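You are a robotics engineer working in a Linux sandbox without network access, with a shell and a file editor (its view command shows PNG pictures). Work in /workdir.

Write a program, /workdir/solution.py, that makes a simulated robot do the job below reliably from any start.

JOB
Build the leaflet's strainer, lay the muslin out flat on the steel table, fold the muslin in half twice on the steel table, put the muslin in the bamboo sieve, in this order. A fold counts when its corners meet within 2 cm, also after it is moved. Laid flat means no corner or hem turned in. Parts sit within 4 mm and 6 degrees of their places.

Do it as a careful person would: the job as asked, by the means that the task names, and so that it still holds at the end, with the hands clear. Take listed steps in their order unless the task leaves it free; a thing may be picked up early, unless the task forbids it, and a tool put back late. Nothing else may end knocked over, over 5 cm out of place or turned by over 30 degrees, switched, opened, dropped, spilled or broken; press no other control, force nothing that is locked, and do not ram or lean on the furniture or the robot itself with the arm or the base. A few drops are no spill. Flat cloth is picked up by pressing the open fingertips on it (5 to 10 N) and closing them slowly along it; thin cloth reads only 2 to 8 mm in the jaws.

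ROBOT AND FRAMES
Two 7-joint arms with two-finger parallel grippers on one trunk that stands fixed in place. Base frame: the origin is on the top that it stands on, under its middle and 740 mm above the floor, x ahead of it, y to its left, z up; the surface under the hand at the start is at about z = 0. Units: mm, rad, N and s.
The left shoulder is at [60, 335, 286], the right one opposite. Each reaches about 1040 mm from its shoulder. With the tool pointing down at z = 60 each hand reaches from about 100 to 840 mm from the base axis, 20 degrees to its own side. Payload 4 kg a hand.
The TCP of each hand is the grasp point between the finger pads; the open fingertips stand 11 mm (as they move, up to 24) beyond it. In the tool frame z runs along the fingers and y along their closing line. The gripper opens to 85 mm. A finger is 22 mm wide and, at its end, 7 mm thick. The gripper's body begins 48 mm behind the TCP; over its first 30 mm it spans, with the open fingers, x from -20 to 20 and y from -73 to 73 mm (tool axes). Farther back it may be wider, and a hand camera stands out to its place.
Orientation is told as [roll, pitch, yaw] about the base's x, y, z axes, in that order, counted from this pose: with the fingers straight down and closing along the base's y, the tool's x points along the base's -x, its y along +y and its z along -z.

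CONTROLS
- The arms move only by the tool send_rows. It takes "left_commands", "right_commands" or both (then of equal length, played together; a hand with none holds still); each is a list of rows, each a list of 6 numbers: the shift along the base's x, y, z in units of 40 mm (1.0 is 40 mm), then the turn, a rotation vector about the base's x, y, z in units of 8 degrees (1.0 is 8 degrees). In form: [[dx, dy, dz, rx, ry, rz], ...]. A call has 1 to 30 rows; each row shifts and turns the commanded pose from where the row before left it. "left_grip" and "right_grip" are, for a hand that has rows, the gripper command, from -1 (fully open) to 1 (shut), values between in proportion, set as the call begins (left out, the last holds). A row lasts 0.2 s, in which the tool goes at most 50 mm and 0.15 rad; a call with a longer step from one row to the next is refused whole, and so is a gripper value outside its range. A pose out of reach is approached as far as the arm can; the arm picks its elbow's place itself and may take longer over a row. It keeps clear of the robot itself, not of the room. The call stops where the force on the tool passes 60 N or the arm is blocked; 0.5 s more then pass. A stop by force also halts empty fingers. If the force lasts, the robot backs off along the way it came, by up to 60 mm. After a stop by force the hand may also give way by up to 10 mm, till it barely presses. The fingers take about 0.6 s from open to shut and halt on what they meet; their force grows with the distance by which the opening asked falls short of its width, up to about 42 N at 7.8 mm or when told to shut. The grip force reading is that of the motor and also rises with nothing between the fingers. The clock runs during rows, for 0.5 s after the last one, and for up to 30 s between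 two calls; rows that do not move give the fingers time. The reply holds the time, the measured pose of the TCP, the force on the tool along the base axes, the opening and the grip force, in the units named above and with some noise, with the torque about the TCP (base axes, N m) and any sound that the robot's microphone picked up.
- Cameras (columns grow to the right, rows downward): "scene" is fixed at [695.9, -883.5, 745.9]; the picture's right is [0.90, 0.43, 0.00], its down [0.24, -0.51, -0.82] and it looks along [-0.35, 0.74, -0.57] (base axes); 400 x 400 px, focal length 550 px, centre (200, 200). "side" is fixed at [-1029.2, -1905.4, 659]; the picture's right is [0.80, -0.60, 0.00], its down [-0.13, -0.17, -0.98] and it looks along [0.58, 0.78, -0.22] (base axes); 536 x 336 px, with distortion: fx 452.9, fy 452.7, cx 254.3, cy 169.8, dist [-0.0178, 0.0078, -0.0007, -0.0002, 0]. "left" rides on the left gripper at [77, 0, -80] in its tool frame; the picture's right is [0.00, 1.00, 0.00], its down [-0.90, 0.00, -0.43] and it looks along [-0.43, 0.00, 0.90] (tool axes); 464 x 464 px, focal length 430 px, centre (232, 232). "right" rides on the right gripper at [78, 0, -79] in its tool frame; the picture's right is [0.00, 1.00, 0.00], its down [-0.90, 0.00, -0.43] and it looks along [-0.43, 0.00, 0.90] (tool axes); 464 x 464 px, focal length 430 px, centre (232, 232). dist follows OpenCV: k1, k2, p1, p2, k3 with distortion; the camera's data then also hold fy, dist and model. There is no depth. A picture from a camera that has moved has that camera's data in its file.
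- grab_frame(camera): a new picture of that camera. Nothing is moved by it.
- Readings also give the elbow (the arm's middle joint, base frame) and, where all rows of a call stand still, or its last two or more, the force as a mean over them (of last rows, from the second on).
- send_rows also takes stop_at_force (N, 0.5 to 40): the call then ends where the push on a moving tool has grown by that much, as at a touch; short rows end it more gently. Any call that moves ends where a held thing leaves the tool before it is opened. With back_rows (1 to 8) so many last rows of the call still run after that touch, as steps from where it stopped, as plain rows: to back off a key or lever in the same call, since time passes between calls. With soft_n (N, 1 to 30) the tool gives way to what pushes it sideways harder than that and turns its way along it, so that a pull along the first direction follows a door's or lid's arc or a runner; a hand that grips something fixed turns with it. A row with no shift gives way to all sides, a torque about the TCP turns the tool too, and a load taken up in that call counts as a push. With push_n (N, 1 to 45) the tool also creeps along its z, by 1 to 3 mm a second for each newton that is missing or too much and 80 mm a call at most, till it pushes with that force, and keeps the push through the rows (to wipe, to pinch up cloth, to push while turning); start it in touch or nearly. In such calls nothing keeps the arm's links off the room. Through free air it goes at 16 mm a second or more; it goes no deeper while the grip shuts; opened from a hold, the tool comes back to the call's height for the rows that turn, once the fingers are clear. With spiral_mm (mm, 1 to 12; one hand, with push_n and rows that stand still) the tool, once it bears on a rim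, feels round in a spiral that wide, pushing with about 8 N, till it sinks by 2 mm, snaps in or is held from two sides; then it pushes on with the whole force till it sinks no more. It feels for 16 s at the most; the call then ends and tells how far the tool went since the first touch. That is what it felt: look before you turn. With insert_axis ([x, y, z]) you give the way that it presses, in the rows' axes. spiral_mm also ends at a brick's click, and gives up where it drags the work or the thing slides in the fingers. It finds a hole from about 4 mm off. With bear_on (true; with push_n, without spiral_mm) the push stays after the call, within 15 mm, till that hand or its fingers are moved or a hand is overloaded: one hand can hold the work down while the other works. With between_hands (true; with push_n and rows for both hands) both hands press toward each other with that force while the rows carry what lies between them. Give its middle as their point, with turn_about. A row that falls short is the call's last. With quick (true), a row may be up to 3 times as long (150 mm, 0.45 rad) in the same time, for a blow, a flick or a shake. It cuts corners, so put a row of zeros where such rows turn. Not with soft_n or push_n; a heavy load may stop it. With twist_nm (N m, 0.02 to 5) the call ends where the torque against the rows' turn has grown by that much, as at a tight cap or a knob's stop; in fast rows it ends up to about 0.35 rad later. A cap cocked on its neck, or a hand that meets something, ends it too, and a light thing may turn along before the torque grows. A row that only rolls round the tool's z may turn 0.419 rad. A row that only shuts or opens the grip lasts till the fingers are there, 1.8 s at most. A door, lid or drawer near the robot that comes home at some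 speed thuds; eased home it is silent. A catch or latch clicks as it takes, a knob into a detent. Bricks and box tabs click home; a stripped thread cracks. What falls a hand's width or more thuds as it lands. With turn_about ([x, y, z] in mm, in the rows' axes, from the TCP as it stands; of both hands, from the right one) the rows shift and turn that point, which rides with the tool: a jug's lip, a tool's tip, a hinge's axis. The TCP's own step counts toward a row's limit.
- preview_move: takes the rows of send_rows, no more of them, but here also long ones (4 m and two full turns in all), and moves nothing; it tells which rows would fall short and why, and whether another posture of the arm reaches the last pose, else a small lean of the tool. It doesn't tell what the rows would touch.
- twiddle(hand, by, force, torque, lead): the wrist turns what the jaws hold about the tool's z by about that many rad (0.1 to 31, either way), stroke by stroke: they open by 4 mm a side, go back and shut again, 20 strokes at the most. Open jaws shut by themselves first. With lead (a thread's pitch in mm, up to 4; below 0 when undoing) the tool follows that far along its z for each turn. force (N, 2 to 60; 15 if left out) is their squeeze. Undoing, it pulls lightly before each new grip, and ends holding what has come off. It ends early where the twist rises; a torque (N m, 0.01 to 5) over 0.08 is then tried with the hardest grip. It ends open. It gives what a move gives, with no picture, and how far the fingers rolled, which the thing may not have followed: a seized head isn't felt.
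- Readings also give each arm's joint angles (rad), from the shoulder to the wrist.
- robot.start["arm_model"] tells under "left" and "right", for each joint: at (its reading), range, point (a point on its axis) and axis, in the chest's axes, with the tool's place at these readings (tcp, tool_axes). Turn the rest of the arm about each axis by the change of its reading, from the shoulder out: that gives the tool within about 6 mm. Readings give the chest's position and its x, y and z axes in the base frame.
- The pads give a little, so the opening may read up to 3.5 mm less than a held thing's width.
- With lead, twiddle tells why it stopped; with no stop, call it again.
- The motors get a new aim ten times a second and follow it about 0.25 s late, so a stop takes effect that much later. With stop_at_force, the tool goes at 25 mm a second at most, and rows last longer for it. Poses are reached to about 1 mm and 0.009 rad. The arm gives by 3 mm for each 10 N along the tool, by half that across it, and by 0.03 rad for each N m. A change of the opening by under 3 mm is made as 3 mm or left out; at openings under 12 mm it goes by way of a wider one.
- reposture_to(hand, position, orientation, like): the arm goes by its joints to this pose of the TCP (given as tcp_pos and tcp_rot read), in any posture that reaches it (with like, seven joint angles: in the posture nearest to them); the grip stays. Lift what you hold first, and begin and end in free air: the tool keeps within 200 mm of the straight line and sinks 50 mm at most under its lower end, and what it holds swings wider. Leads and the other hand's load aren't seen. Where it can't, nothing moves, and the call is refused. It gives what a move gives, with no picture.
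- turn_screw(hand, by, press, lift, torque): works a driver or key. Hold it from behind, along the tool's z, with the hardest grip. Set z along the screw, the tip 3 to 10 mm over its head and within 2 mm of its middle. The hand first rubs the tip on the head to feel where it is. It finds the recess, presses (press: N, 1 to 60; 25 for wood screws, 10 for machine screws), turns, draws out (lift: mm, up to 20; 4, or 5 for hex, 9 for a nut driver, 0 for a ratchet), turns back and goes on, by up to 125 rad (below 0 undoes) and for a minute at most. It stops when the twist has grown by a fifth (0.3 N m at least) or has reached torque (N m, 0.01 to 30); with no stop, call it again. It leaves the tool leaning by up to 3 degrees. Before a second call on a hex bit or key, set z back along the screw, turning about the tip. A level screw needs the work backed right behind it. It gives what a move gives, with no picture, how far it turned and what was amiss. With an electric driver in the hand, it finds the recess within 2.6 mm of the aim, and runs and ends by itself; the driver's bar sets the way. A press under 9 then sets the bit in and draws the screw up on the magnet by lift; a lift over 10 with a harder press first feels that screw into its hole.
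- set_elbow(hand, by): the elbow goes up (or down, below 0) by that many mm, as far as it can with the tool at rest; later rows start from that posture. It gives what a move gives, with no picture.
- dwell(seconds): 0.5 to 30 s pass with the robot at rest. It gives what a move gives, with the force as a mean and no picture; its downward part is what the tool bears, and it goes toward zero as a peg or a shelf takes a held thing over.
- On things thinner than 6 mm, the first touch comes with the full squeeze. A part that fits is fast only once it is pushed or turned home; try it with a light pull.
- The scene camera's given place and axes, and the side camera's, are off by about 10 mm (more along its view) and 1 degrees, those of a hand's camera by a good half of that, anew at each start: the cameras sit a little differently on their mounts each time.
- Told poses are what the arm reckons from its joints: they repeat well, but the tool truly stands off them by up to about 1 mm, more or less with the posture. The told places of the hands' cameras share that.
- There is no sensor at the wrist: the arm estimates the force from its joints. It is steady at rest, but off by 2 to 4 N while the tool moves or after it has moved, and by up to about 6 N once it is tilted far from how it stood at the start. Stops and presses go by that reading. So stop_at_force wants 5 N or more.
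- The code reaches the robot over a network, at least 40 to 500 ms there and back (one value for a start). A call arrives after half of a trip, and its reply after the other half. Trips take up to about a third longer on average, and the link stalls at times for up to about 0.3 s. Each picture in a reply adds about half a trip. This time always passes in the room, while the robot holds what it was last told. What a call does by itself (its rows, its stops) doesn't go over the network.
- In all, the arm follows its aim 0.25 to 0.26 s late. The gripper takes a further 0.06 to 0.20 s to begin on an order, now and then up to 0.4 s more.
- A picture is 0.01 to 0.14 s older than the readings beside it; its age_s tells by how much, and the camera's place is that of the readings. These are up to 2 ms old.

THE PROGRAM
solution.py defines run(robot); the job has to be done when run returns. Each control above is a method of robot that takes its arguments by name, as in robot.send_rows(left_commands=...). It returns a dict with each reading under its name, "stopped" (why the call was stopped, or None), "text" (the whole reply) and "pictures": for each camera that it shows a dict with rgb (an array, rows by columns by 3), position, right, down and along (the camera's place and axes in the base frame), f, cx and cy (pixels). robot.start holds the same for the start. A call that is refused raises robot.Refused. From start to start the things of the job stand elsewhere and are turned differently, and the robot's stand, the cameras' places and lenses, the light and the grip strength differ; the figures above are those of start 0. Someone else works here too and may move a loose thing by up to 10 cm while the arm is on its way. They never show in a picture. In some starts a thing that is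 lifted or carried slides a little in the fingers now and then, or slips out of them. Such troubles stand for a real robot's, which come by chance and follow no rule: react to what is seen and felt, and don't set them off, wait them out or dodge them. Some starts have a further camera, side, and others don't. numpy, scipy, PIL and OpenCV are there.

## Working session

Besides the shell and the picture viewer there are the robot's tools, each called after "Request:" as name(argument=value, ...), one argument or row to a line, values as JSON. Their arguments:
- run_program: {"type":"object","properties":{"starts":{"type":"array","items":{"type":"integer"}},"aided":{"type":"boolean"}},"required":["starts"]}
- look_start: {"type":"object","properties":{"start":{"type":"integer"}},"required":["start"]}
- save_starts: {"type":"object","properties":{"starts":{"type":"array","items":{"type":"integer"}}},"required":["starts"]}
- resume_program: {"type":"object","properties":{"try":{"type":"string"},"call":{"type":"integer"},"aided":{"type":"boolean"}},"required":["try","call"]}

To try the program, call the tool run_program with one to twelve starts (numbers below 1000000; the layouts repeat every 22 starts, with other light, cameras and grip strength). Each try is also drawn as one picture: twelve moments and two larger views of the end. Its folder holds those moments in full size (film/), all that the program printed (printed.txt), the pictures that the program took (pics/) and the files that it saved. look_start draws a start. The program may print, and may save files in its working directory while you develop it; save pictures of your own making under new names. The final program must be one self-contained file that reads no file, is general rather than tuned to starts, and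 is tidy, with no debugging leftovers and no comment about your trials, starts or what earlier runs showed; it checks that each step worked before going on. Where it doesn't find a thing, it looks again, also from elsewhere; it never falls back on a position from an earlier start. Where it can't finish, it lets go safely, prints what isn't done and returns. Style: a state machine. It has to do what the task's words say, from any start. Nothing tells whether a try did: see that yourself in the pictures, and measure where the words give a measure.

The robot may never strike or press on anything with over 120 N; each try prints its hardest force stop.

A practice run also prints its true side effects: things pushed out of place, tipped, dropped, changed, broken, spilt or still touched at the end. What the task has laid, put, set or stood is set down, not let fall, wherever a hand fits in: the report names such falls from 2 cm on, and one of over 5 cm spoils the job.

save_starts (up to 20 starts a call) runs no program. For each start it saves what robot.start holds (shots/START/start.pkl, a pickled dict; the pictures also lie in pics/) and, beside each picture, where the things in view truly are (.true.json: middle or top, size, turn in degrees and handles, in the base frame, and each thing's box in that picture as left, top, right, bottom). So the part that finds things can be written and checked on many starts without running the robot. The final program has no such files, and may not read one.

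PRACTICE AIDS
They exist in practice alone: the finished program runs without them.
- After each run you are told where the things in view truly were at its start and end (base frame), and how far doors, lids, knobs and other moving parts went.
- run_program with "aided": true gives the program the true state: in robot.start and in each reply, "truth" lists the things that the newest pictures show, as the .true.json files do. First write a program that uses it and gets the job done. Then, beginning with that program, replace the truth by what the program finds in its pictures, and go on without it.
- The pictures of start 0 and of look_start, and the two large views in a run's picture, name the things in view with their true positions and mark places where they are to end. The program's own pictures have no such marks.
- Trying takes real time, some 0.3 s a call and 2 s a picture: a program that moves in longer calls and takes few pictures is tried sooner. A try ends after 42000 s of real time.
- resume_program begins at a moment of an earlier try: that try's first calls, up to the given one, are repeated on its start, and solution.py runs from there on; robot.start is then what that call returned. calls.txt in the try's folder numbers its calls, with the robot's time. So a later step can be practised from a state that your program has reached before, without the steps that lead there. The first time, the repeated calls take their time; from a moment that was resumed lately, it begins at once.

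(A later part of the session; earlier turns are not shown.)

```bash
cd /workdir && ls && wc -l src/*.py && cat src/60_courses.py
```

```text
log.txt
parts
pics
runs
shots
solution.py
src
start0
tmp
tools
  107 src/10_geometry.py
  320 src/20_vision.py
  129 src/30_outline.py
  346 src/40_motion.py
  304 src/50_strainer.py
  254 src/60_courses.py
  376 src/65_muslin.py
  139 src/70_job.py
   43 src/shim.py
 2018 total


# ---------------------------------------------------------------- courses for the muslin

HEM = 315    # the muslin's side
INSET = 20   # how far from its ends a crease is pinched

# The fingertips' way down with hanging cloth: how far beyond the middle of its place, how high, and how far pointing back.
LAYING = ((-234, 330, 0), (-69, 150, 0), (92, 34, 20), (136, 8, 20))
DRAPING = ((-125, 175, 0), (-40, 95, 0), (35, 30, 20), (70, 8, 28))

# The folded muslin is slid over the table's edge and taken there by its faces, with a level hand.
OVERHANG, BITE = 27, 23
# Its way up and down into the sieve: how far ahead of the place of rest, how high, and how far pointing back.
LIFTING = ((0, -11, -90), (4, 25, -70), (45, 130, -50), (90, 280, -45))
STOWING = ((170, 193, -50), (170, 125, -50), (90, 80, -48), (25, 44, -44), (0, 22, -40))


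@dataclass(frozen=True)
class Stack:
    """How to handle the muslin with so many layers."""
    size: tuple
    opening: float   # of the fingers before a pinch
    skim: float      # the height at which a fingertip passes just over it


STACKS = Stack((HEM, HEM), 35, 2.5), Stack((HEM, 154), 39, 4.5), Stack((154, 154), 41, 8)


def span_of(poses):
    """From the right hand's fingertips to the left hand's."""
    return fingertips(poses["left"]) - fingertips(poses["right"])


def widened(poses, span):
    """The two hands' poses, with their fingertips so far apart."""
    way = span_of(poses)
    return {hand: p + pose(*SIDE[hand] * unit(way) * (span - length(way)) / 2) for hand, p in poses.items()}


def raised(poses, z):
    return {hand: p + pose(z=z) for hand, p in poses.items()}


@dataclass(frozen=True)
class Leeway:
    """How freely the hands may lean from their ideal poses."""
    give: tuple = (45, 45, 35)         # the yaw, pitch and roll that cost as much as a pose at the limit
    first: tuple = (YAW, PITCH, ROLL)  # the angles that may change at the first pose
    then: tuple = None                 # the give after that, if the hands should keep to their first lean


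AT_A_TIP = Leeway(first=(YAW, PITCH))
AT_AN_EDGE = Leeway((22, 40, 35), (PITCH,))
IN_A_FOLD = Leeway((22, 40, 35), (PITCH,), (15, 15, 35))
IN_A_STROKE = Leeway((45, 25, 35))
IN_A_SLIDE = Leeway((1, 40, 1), (PITCH,), (1, 1, 1))
HELD_FLAT = Leeway((8, 8, 30), ())


def plan_course(room, stations, limit=np.inf, leeway=Leeway()):
    """Leans the hands to suit, at each of these poses of their fingertips. Gives the cost and the hands' poses."""
    def leaning(station, leans):
        return {hand: holding(tip + lean) for (hand, tip), lean in zip(station.items(), leans)}

    hands = list(stations[0])
    leans = usual = np.zeros((len(hands), 6))
    give, worst, course = leeway.give, 0.0, []
    for station in stations:
        suited = [station] + stations[-1:] * bool(leeway.then and not course)

        def cost(leans, before=leans):
            return (max(awkwardness(room, leaning(each, leans)) for each in suited)
                    + ((np.vstack([leans - usual, leans - before])[:, 3:] / give) ** 2).sum() / 3)

        changes = [way * change.reshape(-1, 6) for j, change in enumerate(np.eye(leans.size)) for way in (6, -6)
                   if j % 6 in ((YAW, PITCH, ROLL) if course else leeway.first)]
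        least, improving = cost(leans), True
        while improving and least > 0.02:
            improving = False
            for change in changes:
                if (value := cost(leans + change)) < least - 0.003:
                    least, leans, improving = value, leans + change, True
        if len(suited) > 1:
            usual, give = leans, leeway.then
        course.append(leaning(station, leans))
        on_the_way = zip(*(between(course[-2:][0][hand], course[-1][hand], 4) for hand in hands))
        worst = max(worst, least, *(awkwardness(room, dict(zip(hands, pair))) for pair in on_the_way))
        if worst > limit:
            return np.inf, None
    return worst, course


# Which hand takes the left end of a line of cloth, and how each is turned to it.
TWO_HANDED = list(itertools.product((HANDS, HANDS[::-1]), itertools.product((90, 270), repeat=2)))
ONE_HANDED = [([hand], [yaw]) for hand in HANDS for yaw in (90, 270)]


def line(middle, span, splay=0.0):
    """The poses of the left and the right end of a line that lies across this pose, each so far turned outward."""
    return [placed(middle, pose(0, side * span / 2, 0, side * splay)) for side in (1, -1)]


def plan_line(room, lines, leeway, limit=4.0, holds=TWO_HANDED):
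    """The easiest way to hold a line of cloth by its ends and take it through these places: the cost and the course.

    Each place is given as the poses of the line's left and right end.
    """
    best = np.inf, None
    for hold in holds:
        stations = [{} for _ in lines]
        for ends, hand, yaw in zip(zip(*lines), *hold):
            tips = [placed(end, pose(yaw=yaw)) for end in ends]
            for station, tip in zip(stations, tips):
                station[hand] = tip + unwound(hand, tips[0]) - tips[0]
        cost, course = plan_course(room, stations, min(limit, best[0]), leeway)
        if course:
            best = cost, course
    return best


def edge_pose(left, right):
    """The pose midway between two points that has them to its left and its right."""
    return pose(*(left + right)[:2] / 2, 0, heading(left - right) - 90)


@dataclass
class Grasp:
    """Two places for pinching the muslin, in anticlockwise order, each as a pose that points out of the cloth."""
    places: list
    splay: float   # how far they are turned away from each other once the hem between them is straight
    span: float    # how far apart they are then

    @property
    def leeway(self):
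        return AT_A_TIP if self.splay else AT_AN_EDGE


def grasp_tips(a, b, inset):
    return Grasp([pose(*tip.place - inset * tip.outward, 0, heading(tip.outward)) for tip in (a, b)], 45, HEM - 28)


def grasp_hem(points):
    """Pinches square on a hem that runs through these points, near its ends."""
    inset, depth, lean, places = 28, 8.5, 2, []
    for run, side in ((points, -1), (points[::-1], 1)):
        near, place, far = (run[(length(run - run[0]) > inset + more).argmax()] for more in (-10, 0, 25))
        outward = side * across(unit(far - near))
        places.append(pose(*place - depth * outward, 0, heading(outward), lean))
    return Grasp(places, 0, HEM - 2 * inset)


def slide_to_edge(room, outline, outward, overhang):
    """The way of the cloth's middle to where it has room to turn, and on till it juts over the table with this side."""
    start, turn = pose(*outline.middle, 0, heading(outward)), wrap(90 - heading(outward))
    rim = to_local(start, at_height(outline.points, 5))
    swept = np.vstack([to_base(pose(yaw=start[YAW] + share * turn), rim[::6]) for share in np.linspace(0, 1, 13)])
    swept = cv2.convexHull(np.float32(swept[:, :2]))[:, 0]
    swept = np.vstack(between(swept, np.roll(swept, 1, axis=0), 5))
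    goal = pose(360, room.left_edge + overhang - np.percentile(rim[:, 0], 92), 0, start[YAW] + turn)
    places = Grid((200, 0), (480, room.left_edge), 10).points.reshape(-1, 2)
    free = room.distances(at_height(places[:, None] + swept, 5).reshape(-1, 3)).reshape(len(places), -1).min(axis=1)
    free = np.minimum(free, room.left_edge + 30 - places[:, 1] - swept[:, 1].max())
    hub = places[(np.minimum(free, 35) - (length(places - goal[:2]) + length(places - start[:2])) / 20).argmax()]
    return [start, pose(*hub, 0, start[YAW]), pose(*hub, 0, goal[YAW]), goal]


def stowing(corners, aside, sieve):
    """The way of one hand with the edge between the first two corners, held so far left of its middle, into the sieve."""
    a, b, c, d = corners
    start = placed(edge_pose(a, b), pose(BITE, aside))
    floor = pose(*sieve[:2], sieve[2] + 4, start[YAW] + wrap(sieve[YAW] - start[YAW], 90))
    end = placed(floor, pose(BITE + 20 - length(a + b - c - d) / 4, aside))
    return [[placed(rest, pose(ahead, 0, z)) + pose(pitch=tilt)] for rest, path in ((start, LIFTING), (end, STOWING)) for ahead, z, tilt in path]


def trailing(start, middle, angle, path):
    """The way of a line of cloth up till it hangs free, over to a lane and down into it."""
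    lane = pose(*middle, 0, start[YAW] + wrap(angle - start[YAW]))
    down = [placed(lane, pose(ahead, 0, z, 0, tilt)) for ahead, z, tilt in path]
    up = start + pose(z=down[0][2])
    return [up, *between(up, down[0], 1 + int(abs(lane[YAW] - start[YAW]) / 35)), *down[1:]]


def lanes_in(room):
    """For each direction of laying, the cost and the best place for the muslin's middle."""
    middles, half = Grid((220, -60), (460, 300), 10).points.reshape(-1, 2), HEM / 2
    rim = half * np.array([p for p in itertools.product(np.linspace(-1, 1, 9), repeat=2) if 1 in np.abs(p)])
    corners = half * box_corners([(-1, 1)] * 2)
    lanes = []
    for angle in range(0, 360, 15):
        def laid(points):
            return middles[:, None] + points @ axes_of(pose(yaw=angle))[:2, :2].T

        def free(points, z):
            return room.distances(at_height(laid(points), z).reshape(-1, 3)).reshape(len(middles), -1)

        needs = ((free(rim, 10), 55, 45), (free(corners, 10), 70, 45), (free(rim, 160), 110, 55),
                 (free(rim - [90, 0], 10), 25, 65), (room.left_edge - laid(corners)[..., 1], 50, 35),
                 (length(laid(corners) - SHOULDER["left"][:2]), 230, 90))
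        costs = sum((np.maximum(margin - distances.min(axis=1), 0) / scale) ** 2 for distances, margin, scale in needs)
        costs += (length(middles - [360, 0]) / 900) ** 2
        lanes.append((costs.min(), angle, middles[costs.argmin()]))
    return lanes


def folding_lanes_in(room, width):
    """The same for doubled cloth of this width, which the hands lay down leaning forward and apart."""
    rim = at_height(box_corners([(-110, 0, 77), np.linspace(-width, width, 5) / 2]), 10)
    span, lean = width - 2 * INSET, 15 * (width < HEM)

    def cost(angle, middle):
        lane, hands = pose(*middle, 0, angle), HANDS[::1 if abs(angle) <= 90 else -1]
        free = min(room.distances(to_base(lane, rim)).min(), room.left_edge - to_base(lane, rim)[:, 1].max())
        stations = [{hand: unwound(hand, holding(placed(end, pose(yaw=yaw, pitch=-lean)))) for hand, end, yaw in zip(hands, line(p, span), (270, 90))}
                    for p in trailing(lane, middle, angle, DRAPING)[1::3]]
        return max(awkwardness(room, station) for station in stations) / 4 + (max(0, 50 - free) / 35) ** 2

    middles = Grid((220, 0), (461, 281), 40).points.reshape(-1, 2)
    return [min(((cost(angle, middle), angle, middle) for middle in middles), key=lambda lane: lane[0]) for angle in range(-180, 180, 20)]


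def shortfall(outline):
    """By how much each of the outline's sides is too short."""
    return np.maximum(HEM - outline.sides, 0)


def strokes_for(outline, diagonal):
    """Strokes (end, direction, length) out to each corner that is turned in or too near its neighbour."""
    corners, missing = outline.corners, shortfall(outline)
    for k, dent in enumerate(outline.dents):
        hems, strokes = unit(corners[k] - corners[[(k + 1) % 4, k - 1]]), []
        for hem, other, short in zip(hems, hems[::-1], missing[[k, k - 1]]):
            if short > 16 or dent > 12 and not diagonal:
                strokes.append((corners[k] - max(14, dent) * other + (15 + short) * hem, hem, min(2 * (dent + short) + 55, 150)))
        if diagonal and dent > 12:
            yield corners[k] + 8 * hems.sum(axis=0), unit(hems.sum(axis=0)), np.clip(2 * dent + 50, 75, 150)
        yield from strokes


def holds_for(corners, start, outward):
    """The best places for holding the cloth with these corners down against a stroke from this start."""
    places = (start - back * outward + side * aside * across(outward)
              for aside in (0, 40, 70, 100) for back in (140, 180, 110, 85, 60, 35) for side in (1, -1)[:1 + bool(aside)]
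              if np.hypot(back, aside) > 80)
    return [place for place in places if cv2.pointPolygonTest(np.float32(corners), place.tolist(), True) > 20][:5]


def hem_cost(outline, a, b):
    """Low where the outline between two tips looks like a whole hem between two corners."""
    span = length(b.place - a.place)
    bulge = (outline.stretch(a, b) - a.place) @ -across(unit(b.place - a.place))
    return (max(HEM - 10 - span, 4 * (span - HEM - 5), 0) / 100 + bulge.max() / 30 - bulge.min() / 100
            + sum(max(tip.angle - 92, (tip.angle - 92) / 6) for tip in (a, b)) / 40)
```

```bash
cd /workdir && cat src/65_muslin.py
```

```text
# ---------------------------------------------------------------- the muslin

class OutOfReach(Setback):
    """The muslin lies where the hands cannot work on it."""


class Muslin:
    """Spreads, folds and carries the muslin."""

    def __init__(self, arms, room):
        self.arms, self.room = arms, room
        self.lanes, self.folding_lanes = lanes_in(room), [folding_lanes_in(room, stack.size[0]) for stack in STACKS[1:]]
        self.place, self.outline = min(self.lanes)[2], None
        self.folds = 0
        self.facing = 0.0                       # the heading of the side that was last held
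        self.loose = 4                          # where the folded muslin's corners lie, in eighths of a turn from there
        self.wiped = set()                      # the sides and corners that have been wiped, counted likewise
        self.flaws = []                         # how rumpled it was before each smoothing since it was last put down
        self.tried, self.hoped = [], 0.0        # where it was last held, and the cover that should have come of it
        self.shifts = self.misses = 0

    # ---- looking

    def glance(self, place):
        """A view from each hand, looking back towards the robot, where the steel mirrors least."""
        return self.arms.look_from({
            hand: self.arms.viewpoint(hand, at_height(place + [-15, 50 * SIDE[hand]], 0), 560,
                                      [180 + 35 * SIDE[hand]], (20, 28)) for hand in HANDS})

    def look(self):
        """Finds the outline, and looks from elsewhere for as long as that shows more of it."""
        views, place, unseen = [], self.place, np.inf
        for elsewhere in ((330, -60), (330, 260), (200, 60), None):
            views += self.glance(np.clip(place, (230, -90), (420, 170)))
            self.outline, place = find_cloth(views, self.room), elsewhere
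            if self.outline is not None:
                if not 12 <= len(self.outline.hidden) < unseen - 8:
                    break
                place, unseen = self.outline.hidden.mean(axis=0), len(self.outline.hidden)
        if self.outline is None:
            raise Setback("the muslin is not in view on the table")
        self.place = self.outline.middle
        a, b, c, d = self.outline.corners if self.cover > 0.8 else self.outline.box
        self.facing += wrap(heading(b + c - a - d) - self.facing, 90)
        note('LOOK', len(views), round(self.outline.area / HEM ** 2, 2), self.outline.sides, self.outline.dents, self.place, true('muslin'))

    def check_edges(self, hands, places):
        """Makes sure, from close by, that the muslin's edges still run through these places."""
        views = [self.arms.look(hand) for hand in hands]
        for place in places:
            outward = unit(place - self.place)
            found = [hem_beyond(view, place + aside * across(outward), outward, 28) for view in views for aside in (-45, 0, 45)]
            note('hems', found)
            if not any(beyond is not None and abs(beyond) < 9 for beyond in found) and not self.misses:
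                self.misses += 1
                raise Setback("the muslin's edge is not where it was")

    def towards(self, eighths):
        return direction(self.facing + 45 * eighths)

    @property
    def stack(self):
        return STACKS[self.folds]

    @property
    def cover(self):
        """The area that it covers, as a share of what it should."""
        return self.outline.area / np.prod(self.stack.size)

    @property
    def flaw(self):
        return np.maximum([*self.outline.dents - 8, *shortfall(self.outline) - 10], 0).sum()

    def is_in_shape(self):
        """Whether it lacks no more than smoothing."""
        if self.cover < 0.8 or self.outline.area < 0.88 * self.outline.size.prod():
            return False
        return (self.outline.sides < np.tile(self.stack.size, 2) * 1.03 + 9).all()

    def is_neat(self):
        """Whether no corner or hem is turned in. A corner that only curls up looks a little blunt however often it is stroked."""
        allowance = 4 * (len(self.flaws) > 1)
        return (self.cover > 0.92 and self.outline.dents.max() <= 12 + allowance
                and shortfall(self.outline).max() <= 16 + allowance)

    def yields_to_smoothing(self):
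        return len(self.flaws) < 2 or len(self.flaws) < 5 and self.flaw < self.flaws[-1] - 6

    def next_to_wipe(self):
        """A side or corner that may be tucked under and has not been wiped yet, with the overhang that it needs; or None."""
        if self.folds:
            suspects = [(self.loose, 45)]
        else:
            first = ((self.outline.corners - self.place) @ self.towards(1)).argmax()
            dents, missing = np.roll(self.outline.dents, -first), np.roll(shortfall(self.outline), -first)
            suspects = [(0, 40)] + [(2 * k + 1, 30 + dents[k]) for k in ((1, 2, 0, 3) if self.flaws else (1, 2)) if dents[k] > 12]
            suspects += [(2 * k, 25 + short) for k in ((2, 1, 3) if self.flaws else (2,)) if (short := missing[k % 2::2].max()) > 16]
        return next(((side, min(overhang, 90)) for side, overhang in suspects if side not in self.wiped), None)

    def lies_in(self, sieve):
        """Whether the sieve's floor is covered with cloth, and its rim is bare."""
        self.arms.park("left")
        view = self.arms.look_at("right", sieve.pose[:3], 370, [270], [0])
        points = Grid((-104, -104), (105, 105), 2.0).points
        out = np.abs(points).max(axis=-1)
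        cloth = pale(*view.tint) & view.clear
        floor, rim = (sample(cloth, view.project(to_base(sieve.pose, at_height(points, z)))) for z in (8, 42))
        note('END', floor[out < 60].mean(), rim[out > 101].mean(), true('muslin'))
        return floor[out < 60].mean() > 0.5 and rim[out > 101].mean() < 0.06

    # ---- handling

    def follow(self, course, step=30, **options):
        return self.arms.move({hand: [poses[hand] for poses in course] for hand in course[0]}, step=step, **options)

    def carry(self, course, first, last, step):
        """Follows part of a course. If a hand has lost the cloth, takes it back to where the course began."""
        arms = self.arms
        try:
            self.follow(course[first:last], step)
            if min(map(arms.opening, course[0])) < 0.4:
                raise Slipped("the muslin is not between the fingers")
        except Setback:
            reached = np.argmin([sum(length(p - arms.pose(hand)) for hand, p in poses.items()) for poses in course[:last]])
            back = course[reached:0:-1] + [raised(course[0], 5)]
            self.follow(back, step, despite_slips=True)
            self.let_go(course[0])
            self.misses += 1
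            raise

    def hover(self, poses, opening):
        self.arms.travel(raised(poses, 85), opening)

    def pinch(self, poses, gathered=None):
        """Presses the open fingertips on the cloth, gathers it between the hands if asked to, and closes them along it."""
        arms = self.arms
        arms.move({hand: p + pose(z=self.stack.skim + 3.5) for hand, p in poses.items()}, step=20, rest=2)
        arms.shift(poses, (0, 0, 0), rest=7, push_n=9)
        if gathered and length(span_of(gathered) - span_of(poses)) > 8:
            arms.move({hand: arms.pose(hand) + gathered[hand] - poses[hand] for hand in HANDS}, step=8, push_n=9)
        arms.grip(poses, 0, push_n=9)
        note('pinched', [arms.opening(h) for h in poses])

    def clamp(self, course):
        """Takes the edge that juts over the table's between the level fingers, in the first pose of a course."""
        arms, ((hand, p),) = self.arms, course[0].items()
        beside = placed(p, pose(z=45))
        arms.travel({hand: beside + pose(z=130)}, 52)
        arms.move({hand: beside - pose(z=10)}, step=25, rest=2)
        snap(arms, 'b', course[0])
        arms.move({hand: p - pose(z=10)}, step=8, stop_at_force=9)
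        arms.shift([hand], (0, 0, 10), rest=0)
        arms.grip([hand], 0, rest=1)
        note('pinched', [arms.opening(hand)], arms.force(hand))
        snap(arms, 'c', course[0])
        if arms.opening(hand) < 0.4:
            arms.move({hand: [beside, beside + pose(z=200)]}, grips={hand: 20})
            raise Setback("the muslin's edge is not where it was")

    def let_go(self, poses, by=(0, 0, 20), opening=PINCH_OPENING):
        """Opens the fingers, draws them out of the cloth by this shift, and lifts them."""
        self.arms.grip(poses, opening)
        self.arms.shift(poses, by, step=8, rest=0)
        self.arms.shift(poses, (0, 0, 70), step=25, rest=0)
        self.flaws, self.wiped = [], set()

    def slide(self, options):
        """Slides the muslin under spread fingertips through the easiest of these paths, each given after its cost."""
        best, plan = 4.0, None
        for extra, path in options:
            cost, course = plan_line(self.room, [[p] for p in path], IN_A_SLIDE, best - extra, ONE_HANDED)
            if course:
                best, plan = cost + extra, course
        note('SLIDE', best, plan)
        if plan is None:
            raise OutOfReach("the muslin cannot be slid that way")
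        (hand,) = plan[0]
        self.arms.drag(hand, [poses[hand] + pose(z=self.stack.skim - 13) for poses in plan], WIDE_OPEN)
        change = plan[-1][hand] - plan[0][hand]
        self.place, self.facing = self.place + change[:2], self.facing + change[YAW]

    def shift(self):
        """Draws it by its leading edge to a lane that suits the way it lies, or else a little way aside."""
        yaw = heading(self.outline.box[1] - self.outline.box[0])
        way = min(lane for lane in self.lanes if abs(wrap(lane[1] - yaw, 90)) <= 8)[2] - self.place
        if length(way) < 35 or self.misses:
            way += 55 * direction(270 + 135 * self.shifts)
        self.shifts, self.misses, rim = self.shifts + 1, self.misses + 1, self.outline.points
        lead = rim[(unit(rim - self.place) @ way).argmax()] - 35 * unit(way)
        starts = [(share, pose(*lead + share * (self.place - lead), 0, heading(way) + 90)) for share in (0, 0.5, 1)]
        self.slide((share + abs(turn) / 90, [start + pose(yaw=turn), start + pose(*way, 0, turn)])
                   for share, start in starts for turn in (0, 45, -45, 90))

    def slide_along(self, path):
        self.slide((turn / 300, [p + pose(yaw=turn) for p in path]) for turn in (0, 90))

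    # ---- smoothing

    def wipe(self):
        """Slides a side or corner over the table's edge and back, which opens what is tucked under it."""
        side, overhang = self.next_to_wipe()
        note('WIPE', side, overhang)
        path = slide_to_edge(self.room, self.outline, self.towards(side), overhang)
        self.slide_along(path + [path[-1] - pose(y=overhang + 50 + 20 * (side % 2) + 70 * bool(self.folds))])
        self.wiped.add(side)

    def plan_stroke(self, corners, end, outward, run):
        best, plan, start = 2.0, None, end - run * outward
        for rank, place in enumerate(holds_for(corners, start, outward)):
            for turn, (stroker, holder), yaw in itertools.product((90, 270, 0, 180), (HANDS, HANDS[::-1]),
                                                                  (heading(start - place), 180, 120, 240)):
                hold, first = unwound(holder, pose(*place, 0, yaw)), unwound(stroker, pose(*start, 0, heading(outward) + turn))
                extra = 0.15 * rank + 0.4 * (turn % 180 == 0)
                if extra < best:
                    stations = [{holder: hold, stroker: first + pose(*ahead * outward)} for ahead in (0, run)]
                    cost, course = plan_course(self.room, stations, best - extra, IN_A_STROKE)
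                    if course:
                        best, plan = cost + extra - 0.05, (stroker, holder, course)
        return plan

    def stroke(self, corners, end, outward, run):
        """Holds the cloth down with one hand and brushes outward just over it with the other. Tells whether they could reach."""
        arms, plan = self.arms, self.plan_stroke(corners, end, outward, run)
        if plan is None:
            note('UNREACHED', end, outward)
            return False
        stroker, holder, (first, last) = plan
        arms.travel({hand: p + pose(z=60) for hand, p in first.items()}, 0)
        arms.move({hand: p + pose(z=self.stack.skim) for hand, p in first.items()}, step=20)
        arms.shift([holder], (0, 0, 0), rest=3, push_n=12, bear_on=True)
        arms.move({stroker: last[stroker] + pose(z=self.stack.skim)}, step=5, stop_at_force=9)
        note('stroke', arms.readings['stopped'], stroker, first[stroker], arms.pose(stroker) - last[stroker], arms.force(stroker), arms.force(holder))
        arms.shift(HANDS, (0, 0, 60), step=20, grips=dict.fromkeys(HANDS, 14))
        return True

    def smooth(self):
        """Strokes out what is turned in, by turns along the hems and along the diagonals."""
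        note('PASS', len(self.flaws))
        reached = [self.stroke(self.outline.corners, *stroke) for stroke in strokes_for(self.outline, len(self.flaws) % 2)]
        if reached and not any(reached):
            raise OutOfReach("a corner of the muslin is out of reach")
        self.flaws.append(self.flaw)

    # ---- laying out

    def grasps(self):
        """Ways to take hold of what may be the ends of a hem, the likeliest first."""
        outline = self.outline

        def cost(pair):
            tried = sum(length(tip.place - place) < 60 for tip in pair for place in self.tried)
            return hem_cost(outline, *pair) + tried * (0.3 + 0.3 * self.misses + 1.2 * (self.cover < self.hoped))

        if self.is_in_shape():
            order = sorted(range(4), key=lambda k: -outline.corners[[k - 1, k]].sum(axis=0) @ self.towards(0))
            return [grasp_hem(np.linspace(*outline.corners[[k - 1, k]], 150)) for k in order]
        pairs = sorted((pair for pair in itertools.permutations(outline.tips, 2) if length(pair[0].place - pair[1].place) > 130), key=cost)
        note('PAIR', [round(cost(pair), 2) for pair in pairs[:3]])
        return [grasp_hem(outline.stretch(a, b)) if self.cover > V['edge'] and max(a.angle, b.angle) < 125 and min(a.angle, b.angle) > 60
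                else grasp_tips(a, b, 16 + 5 * (self.misses % 3)) for a, b in pairs[:10]]

    def plan_laying(self, grasp, flipped):
        """The easiest way to lift the muslin and lay it in a lane, with the same or the other face up.

        Gives the course up, the course down, and the lane's middle and heading.
        """
        ends = [place.copy() for place in grasp.places[::1 if flipped else -1]]
        start, splay, way = edge_pose(*ends), 180 - grasp.splay if flipped else grasp.splay, (ends[0] - ends[1])[:2]
        span = min(length(way), HEM - 58)
        gathered = [end - pose(*side * unit(way) * (length(way) - span) / 2) for end, side in zip(ends, (1, -1))]
        lifting = [ends, gathered, [end + pose(z=60) for end in gathered]]
        holds = [hold for hold in TWO_HANDED if plan_line(self.room, lifting[:1], grasp.leeway, 2, [hold])[1]]
        for end, side in zip(itertools.chain(*lifting), itertools.cycle((1, -1))):
            end[YAW] = start[YAW] + side * splay + wrap(end[YAW] - start[YAW] - side * splay)
        best, plan = min(self.lanes)[0] + 3, None
        for extra, angle, middle in sorted((cost + abs(wrap(angle - start[YAW])) / 300, angle, middle) for cost, angle, middle in self.lanes):
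            if extra + 0.25 > best:
                break
            lines = lifting + [line(p, grasp.span, splay) for p in trailing(start, middle, angle, LAYING)]
            cost, course = plan_line(self.room, lines, grasp.leeway, min(2, best - extra), holds)
            if course:
                best, plan = cost + extra, (course[:3] + [widened(poses, span) for poses in course[3:-3]], course[-4:], middle, angle)
        return plan

    def lay_out(self):
        """Lifts the muslin by what may be a hem, draws that taut and lays it out.

        One that is in shape already is flipped, so that corners tucked under it come to lie on top.
        """
        arms, in_shape = self.arms, self.is_in_shape()
        for grasp in self.grasps():
            plan = self.plan_laying(grasp, in_shape or self.cover < 0.5 or V['flip'])
            if plan:
                break
        else:
            raise OutOfReach("no hem of the muslin is within reach")
        note('GRASP', grasp.splay, in_shape)
        up, down, middle, angle = plan
        self.tried, self.hoped = [fingertips(p) for p in up[0].values()], 0.0
        self.hover(up[0], STACKS[0].opening)
        self.pinch(up[0], up[1])
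        self.carry(up[1:], 1, 2, 30)
        self.follow(up[3:], 40, despite_slips=True)
        if grasp.span > length(span_of(up[-1])) + 8:
            taut = self.follow(down[:1], 3, stop_at_force=7, despite_slips=True)
            down = [widened(poses, length(span_of({hand: arms.pose(hand) for hand in HANDS})) - 6 * taut) for poses in down]
        note('stretch', grasp.span, length(span_of(down[0])), [arms.opening(h) for h in HANDS])
        self.follow([widened(poses, length(span_of(poses)) - 2) for poses in down[1:]], despite_slips=True)
        self.tried, self.hoped = [fingertips(p) for p in down[-1].values()], self.cover + 0.1
        self.place, self.facing, self.misses = middle, angle, 0
        self.let_go(down[-1], (*14 * direction(angle), 30), 24)

    # ---- folding and stowing

    def plan_fold(self):
        """The easiest way to lift the muslin by a line across its middle and lay it in a lane, doubled.

        Gives the course, that line's ends, and the lane's middle and heading.
        """
        halves = (self.outline.corners + np.roll(self.outline.corners, -1, axis=0)) / 2
        creases = [halves[[k, k - 2]] for k in range(0, 4, 1 + self.folds)]
        options = [(cost + abs(wrap(angle - edge_pose(*ends)[YAW])) / 200, ends, middle, angle)
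                   for ends in creases for cost, angle, middle in self.folding_lanes[self.folds]]
        best, plan = 4.0, None
        for extra, ends, middle, angle in sorted(options, key=lambda option: option[0]):
            if extra + 0.2 > best:
                break
            start, span = edge_pose(*ends), length(ends[0] - ends[1]) - 2 * INSET
            lines = [line(start, span)] + [line(p, span - 2) for p in (start + pose(z=40), *trailing(start, middle, angle, DRAPING))]
            cost, course = plan_line(self.room, lines, IN_A_FOLD, min(2.5, best - extra))
            if course:
                best, plan = cost + extra, (course, ends, middle, angle)
        note('FOLD', self.folds, best, plan and ([p[3:] for p in plan[0][0].values()], [p[3:] for p in plan[0][-1].values()], plan[1:]))
        return plan

    def fold(self):
        """Lifts the muslin by its middle, so that its halves come to hang edge on edge, and trails them onto the table."""
        plan = self.plan_fold()
        if plan is None:
            raise OutOfReach("the muslin's middle is out of reach")
        course, ends, middle, angle = plan
        self.hover(course[0], self.stack.opening)
        self.check_edges(HANDS, ends)
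        self.pinch(course[0])
        snap(self.arms, 'p', ['left'])
        self.carry(course, 1, 3, 20)
        self.carry(course, 3, -3, 30)
        snap(self.arms, 'h', HANDS)
        self.follow(course[-3:], 17, despite_slips=True)
        self.loose = 4 - self.folds * int(np.sign((ends[0] - ends[1]) @ self.towards(4)))
        self.place, self.facing, self.folds, self.misses = middle, angle, self.folds + 1, 0
        self.let_go(course[-1], (*20 * direction(angle), 24), 20)

    def stow(self, sieve):
        """Takes all four corners of the folded muslin at the table's edge, and trails it into the sieve."""
        side = 4 if V['side'] > 0 else 2 * self.loose - 4
        path = slide_to_edge(self.room, self.outline, self.towards(side), OVERHANG)
        corners = to_base(path[-1], to_local(path[0], at_height(self.outline.corners, 0)))[:, :2]
        corners, aside = np.roll(corners, -corners.sum(axis=1).argmax(), axis=0), V['aside'] * (side - self.loose)
        room = copy.copy(self.room)
        room.things = [thing for thing in room.things if thing.shape is LEAFLET]
        cost, course = plan_line(room, stowing(corners, aside, sieve.pose), HELD_FLAT, holds=ONE_HANDED[:2])
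        note('STOW', cost, course and [c['left'][3:] for c in course[-5:]])
        if course is None:
            raise OutOfReach("the folded muslin is out of reach")
        self.slide_along(path)
        self.arms.travel({"right": ASIDE})
        self.clamp(course)
        self.carry(course, 1, 3, 20)
        self.carry(course, 3, -4, 30)
        snap(self.arms, 'o', course[0])
        self.follow(course[-4:], 15, despite_slips=True)
        snap(self.arms, 'e', course[0])
        self.let_go(course[0], 40 * axes_of(course[-1]["left"])[:, 2], 16)
```

```bash
cd /workdir && cat src/70_job.py src/shim.py; cat tools/mk.sh tmp/r_full.py
```

```text
# ---------------------------------------------------------------- the state machine

State = Enum("State", "SURVEY INSPECT ADD_BATTEN ADD_SIEVE ASSESS LAY_OUT WIPE SMOOTH SHIFT FOLD STOW VERIFY DONE")


class Job:
    """Each state's action gives the next state. A setback leads to the state's fallback, which looks again."""

    def __init__(self, robot):
        self.robot, self.room = robot, Room()
        self.arms = Arms(robot, self.room)
        self.strainer = Strainer(self.arms, self.room)
        self.muslin = None
        self.built = self.laid_flat = self.stowed = False
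        # For each state: its action, its fallback, and how often it may be entered.
        self.states = {
            State.SURVEY: (self.survey, State.SURVEY, 3),
            State.INSPECT: (self.inspect, State.INSPECT, 36),
            State.ADD_BATTEN: (self.add_batten, State.INSPECT, 16),
            State.ADD_SIEVE: (self.add_sieve, State.INSPECT, 8),
            State.ASSESS: (self.assess, State.ASSESS, 150),
            State.LAY_OUT: (self.lay_out, State.ASSESS, 30),
            State.WIPE: (self.wipe, State.ASSESS, 50),
            State.SMOOTH: (self.smooth, State.ASSESS, 30),
            State.SHIFT: (self.shift, State.ASSESS, 10),
            State.FOLD: (self.fold, State.ASSESS, 14),
            State.STOW: (self.stow, State.ASSESS, 8),
            State.VERIFY: (self.verify, State.ASSESS, 8)}

    def run(self):
        state, entries = State.SURVEY, Counter()
        while state is not State.DONE:
            action, fallback, limit = self.states[state]
            entries[state] += 1
            if entries[state] > limit:
                break
            note('STATE', state.name)
            try:
                state = action()
            except OutOfReach as setback:
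                note('SETBACK', setback)
                print(f"{state.name}: {setback}")
                state = State.SHIFT
            except (Setback, self.robot.Refused) as setback:
                note('SETBACK', setback)
                print(f"{state.name}: {setback}")
                state = fallback
                with suppress(Setback, self.robot.Refused):
                    self.arms.settle()
        with suppress(Setback, self.robot.Refused):
            self.arms.settle()
            self.arms.park(*HANDS)
        print("Done." if state is State.DONE else "Not done: " + ", ".join(self.steps_left()) + ".")

    def steps_left(self):
        steps = {"building the strainer": self.built, "laying the muslin out flat": self.laid_flat,
                 "folding the muslin twice": self.laid_flat and self.muslin.folds == 2, "putting the muslin in the sieve": False}
        return [step for step, done in steps.items() if not done]

    def survey(self):
        self.strainer.survey()
        return State.INSPECT

    def inspect(self):
        strainer = self.strainer
        strainer.inspect_pan()
        note('pan', strainer.pan.pose, [(p.pose, round(p.match, 2)) for k in SEATS for p in strainer.parts[k]], true('pan'), true('sieve'))
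        self.built = not strainer.free_seats(SIEVE)
        if not self.built:
            return State.ADD_BATTEN if strainer.free_seats(BATTEN) and not strainer.parts[SIEVE] else State.ADD_SIEVE
        self.muslin = self.muslin or Muslin(self.arms, self.room)
        keep(self)
        return State.VERIFY if self.stowed else State.ASSESS

    def add_batten(self):
        self.strainer.add(BATTEN)
        return State.INSPECT

    def add_sieve(self):
        self.strainer.add(SIEVE)
        return State.INSPECT

    def assess(self):
        """Looks at the muslin and chooses what it needs. After a fold that has gone wrong it is laid out anew."""
        muslin = self.muslin
        muslin.look()
        if muslin.outline.points[:, 1].max() > self.room.left_edge - 10:
            return State.SHIFT
        if muslin.is_in_shape():
            if muslin.next_to_wipe():
                return State.WIPE
            if muslin.folds == 2:
                return State.STOW
            if muslin.folds or muslin.is_neat():
                self.laid_flat = True
                return State.FOLD
            if muslin.yields_to_smoothing():
                return State.SMOOTH
        muslin.folds = 0
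        return State.LAY_OUT

    def lay_out(self):
        self.muslin.lay_out()
        return State.ASSESS

    def wipe(self):
        self.muslin.wipe()
        return State.ASSESS

    def smooth(self):
        self.muslin.smooth()
        return State.ASSESS

    def shift(self):
        self.muslin.shift()
        return State.ASSESS

    def fold(self):
        self.muslin.fold()
        return State.ASSESS

    def stow(self):
        self.strainer.inspect_pan()
        if not self.strainer.free_seats(SIEVE):
            self.muslin.stow(self.strainer.parts[SIEVE][0])
            self.stowed = True
        return State.VERIFY if V.get('on') else State.INSPECT

    def verify(self):
        self.stowed = self.muslin.lies_in(self.strainer.parts[SIEVE][0])
        if not self.stowed and not V.get('on'):
            raise Setback("the muslin does not lie wholly in the sieve")
        return State.DONE


def run(robot):
    Job(robot).run()

# ---- practice shim
import re, pickle, time, builtins, traceback, sys
np.set_printoptions(precision=1,suppress=True,linewidth=250)
_f=open('log.txt','w'); _T0=time.time()
class Spy:
    n=0; t=0; truth={}
    def __init__(s,r):
        s.r=r; s.Refused=r.Refused; s.start=r.start
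        if 'left_tcp_pos' not in s.start: s.start=r.dwell(seconds=0.5)
        s.last=s.start
    def __getattr__(s,name):
        def call(**k):
            r=getattr(s.r,name)(**k); Spy.n+=1
            if r.get('truth'): Spy.truth=r['truth']
            if name=='grab_frame':
                fr=sys._getframe(1).f_locals.get('self')
                pickle.dump(dict(r,arms={a:b for a,b in s.last.items() if a!='pictures'},mounts=getattr(fr,'mounts',None),casts=getattr(fr,'casts',{})),open(f'p{Spy.n:03d}.pkl','wb'))
            elif 'left_tcp_pos' in r:
                s.last=r; Spy.t=r['t']
                extra=[l for l in r['text'].split('\n') if not l.startswith(('left_','right_','t:','chest','left joints','right joints')) and 'as much as was asked' not in l]
                if extra or name!='send_rows': note('   !',name,str(extra)[:260])
            return r
        return call
def note(*a): builtins.print(f'[{Spy.n} t{Spy.t:.0f} r{time.time()-_T0:.0f}]',*[round(float(x),2) if isinstance(x,(float,np.floating)) else re.sub(r'(\.\d\d)\d+',r'\1',re.sub(r'np.float\d+|array|\n','',str(x))) for x in a],file=_f,flush=True)
def true(name):
    return [(t['centre'],t['yaw'],t['tilt']) if name!='muslin' else (np.array(t['own_corners'],int).tolist(),t['top_z'],t['lies_open'],sorted(round(float(length(np.subtract(a,b)))) for a,b in itertools.combinations(t['own_corners'],2))) for t in Spy.truth if name in t['name'] and 'centre' in t]
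def rel(name,poses,way,corners):
    T=[t['own_corners'] for t in Spy.truth if t['name']=='muslin']
    if not T: return
    C=np.array(T[0]); out=[]
    for h,p in poses.items():
        f=fingertips(p); o=across(way)*np.sign((f-corners.mean(axis=0))@across(way))
        out+=[f"{h[0]}{i}({(q[:2]-f)@way:.0f},{(q[:2]-f)@o:.0f},{q[2]:.0f})" for i,q in enumerate(C) if length(q[:2]-f)<110]
    note('rel',name,*out)
def snap(arms,name,poses):
    if Spy.truth:
        for h in poses: arms.look(h)
        T=true('muslin'); note('snap',name,T and T[0][0],T and T[0][3])
def keep(job):
    arms,S,room=job.arms,job.strainer,job.room; note('BUILT')
    pickle.dump(dict(mounts=arms.mounts,casts=arms.casts,leaflet=S.leaflet.pose,pan=S.pan.pose,sieve=S.parts[SIEVE][0].pose,table=(room.wall,room.right_edge,room.left_edge)),open('state.pk','wb'))
V=dict(on=1,flip=0,edge=0.5,side=1,aside=25,inset=20)
#!/bin/bash
cd /workdir; cat src/[1-7]*.py src/shim.py "$@" > solution.py; python3 -c "import solution"
def run(robot):
  try:
    k=int(np.sum(robot.start['pictures']['scene']['rgb'][::50,::50]))
    var=dict(side=[1,-1][k%2]); V.update(var); note('VAR',var)
    job=Job(Spy(robot)); a,f,n=job.states[State.ASSESS]
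    def assess():
        s=a(); M=job.muslin
        return State.DONE if time.time()-_T0>(2300 if M.folds==0 else 3300) else s
    job.states[State.ASSESS]=(assess,f,24); job.run()
  except Exception as e: note(traceback.format_exc()); print('EXC',e)
```

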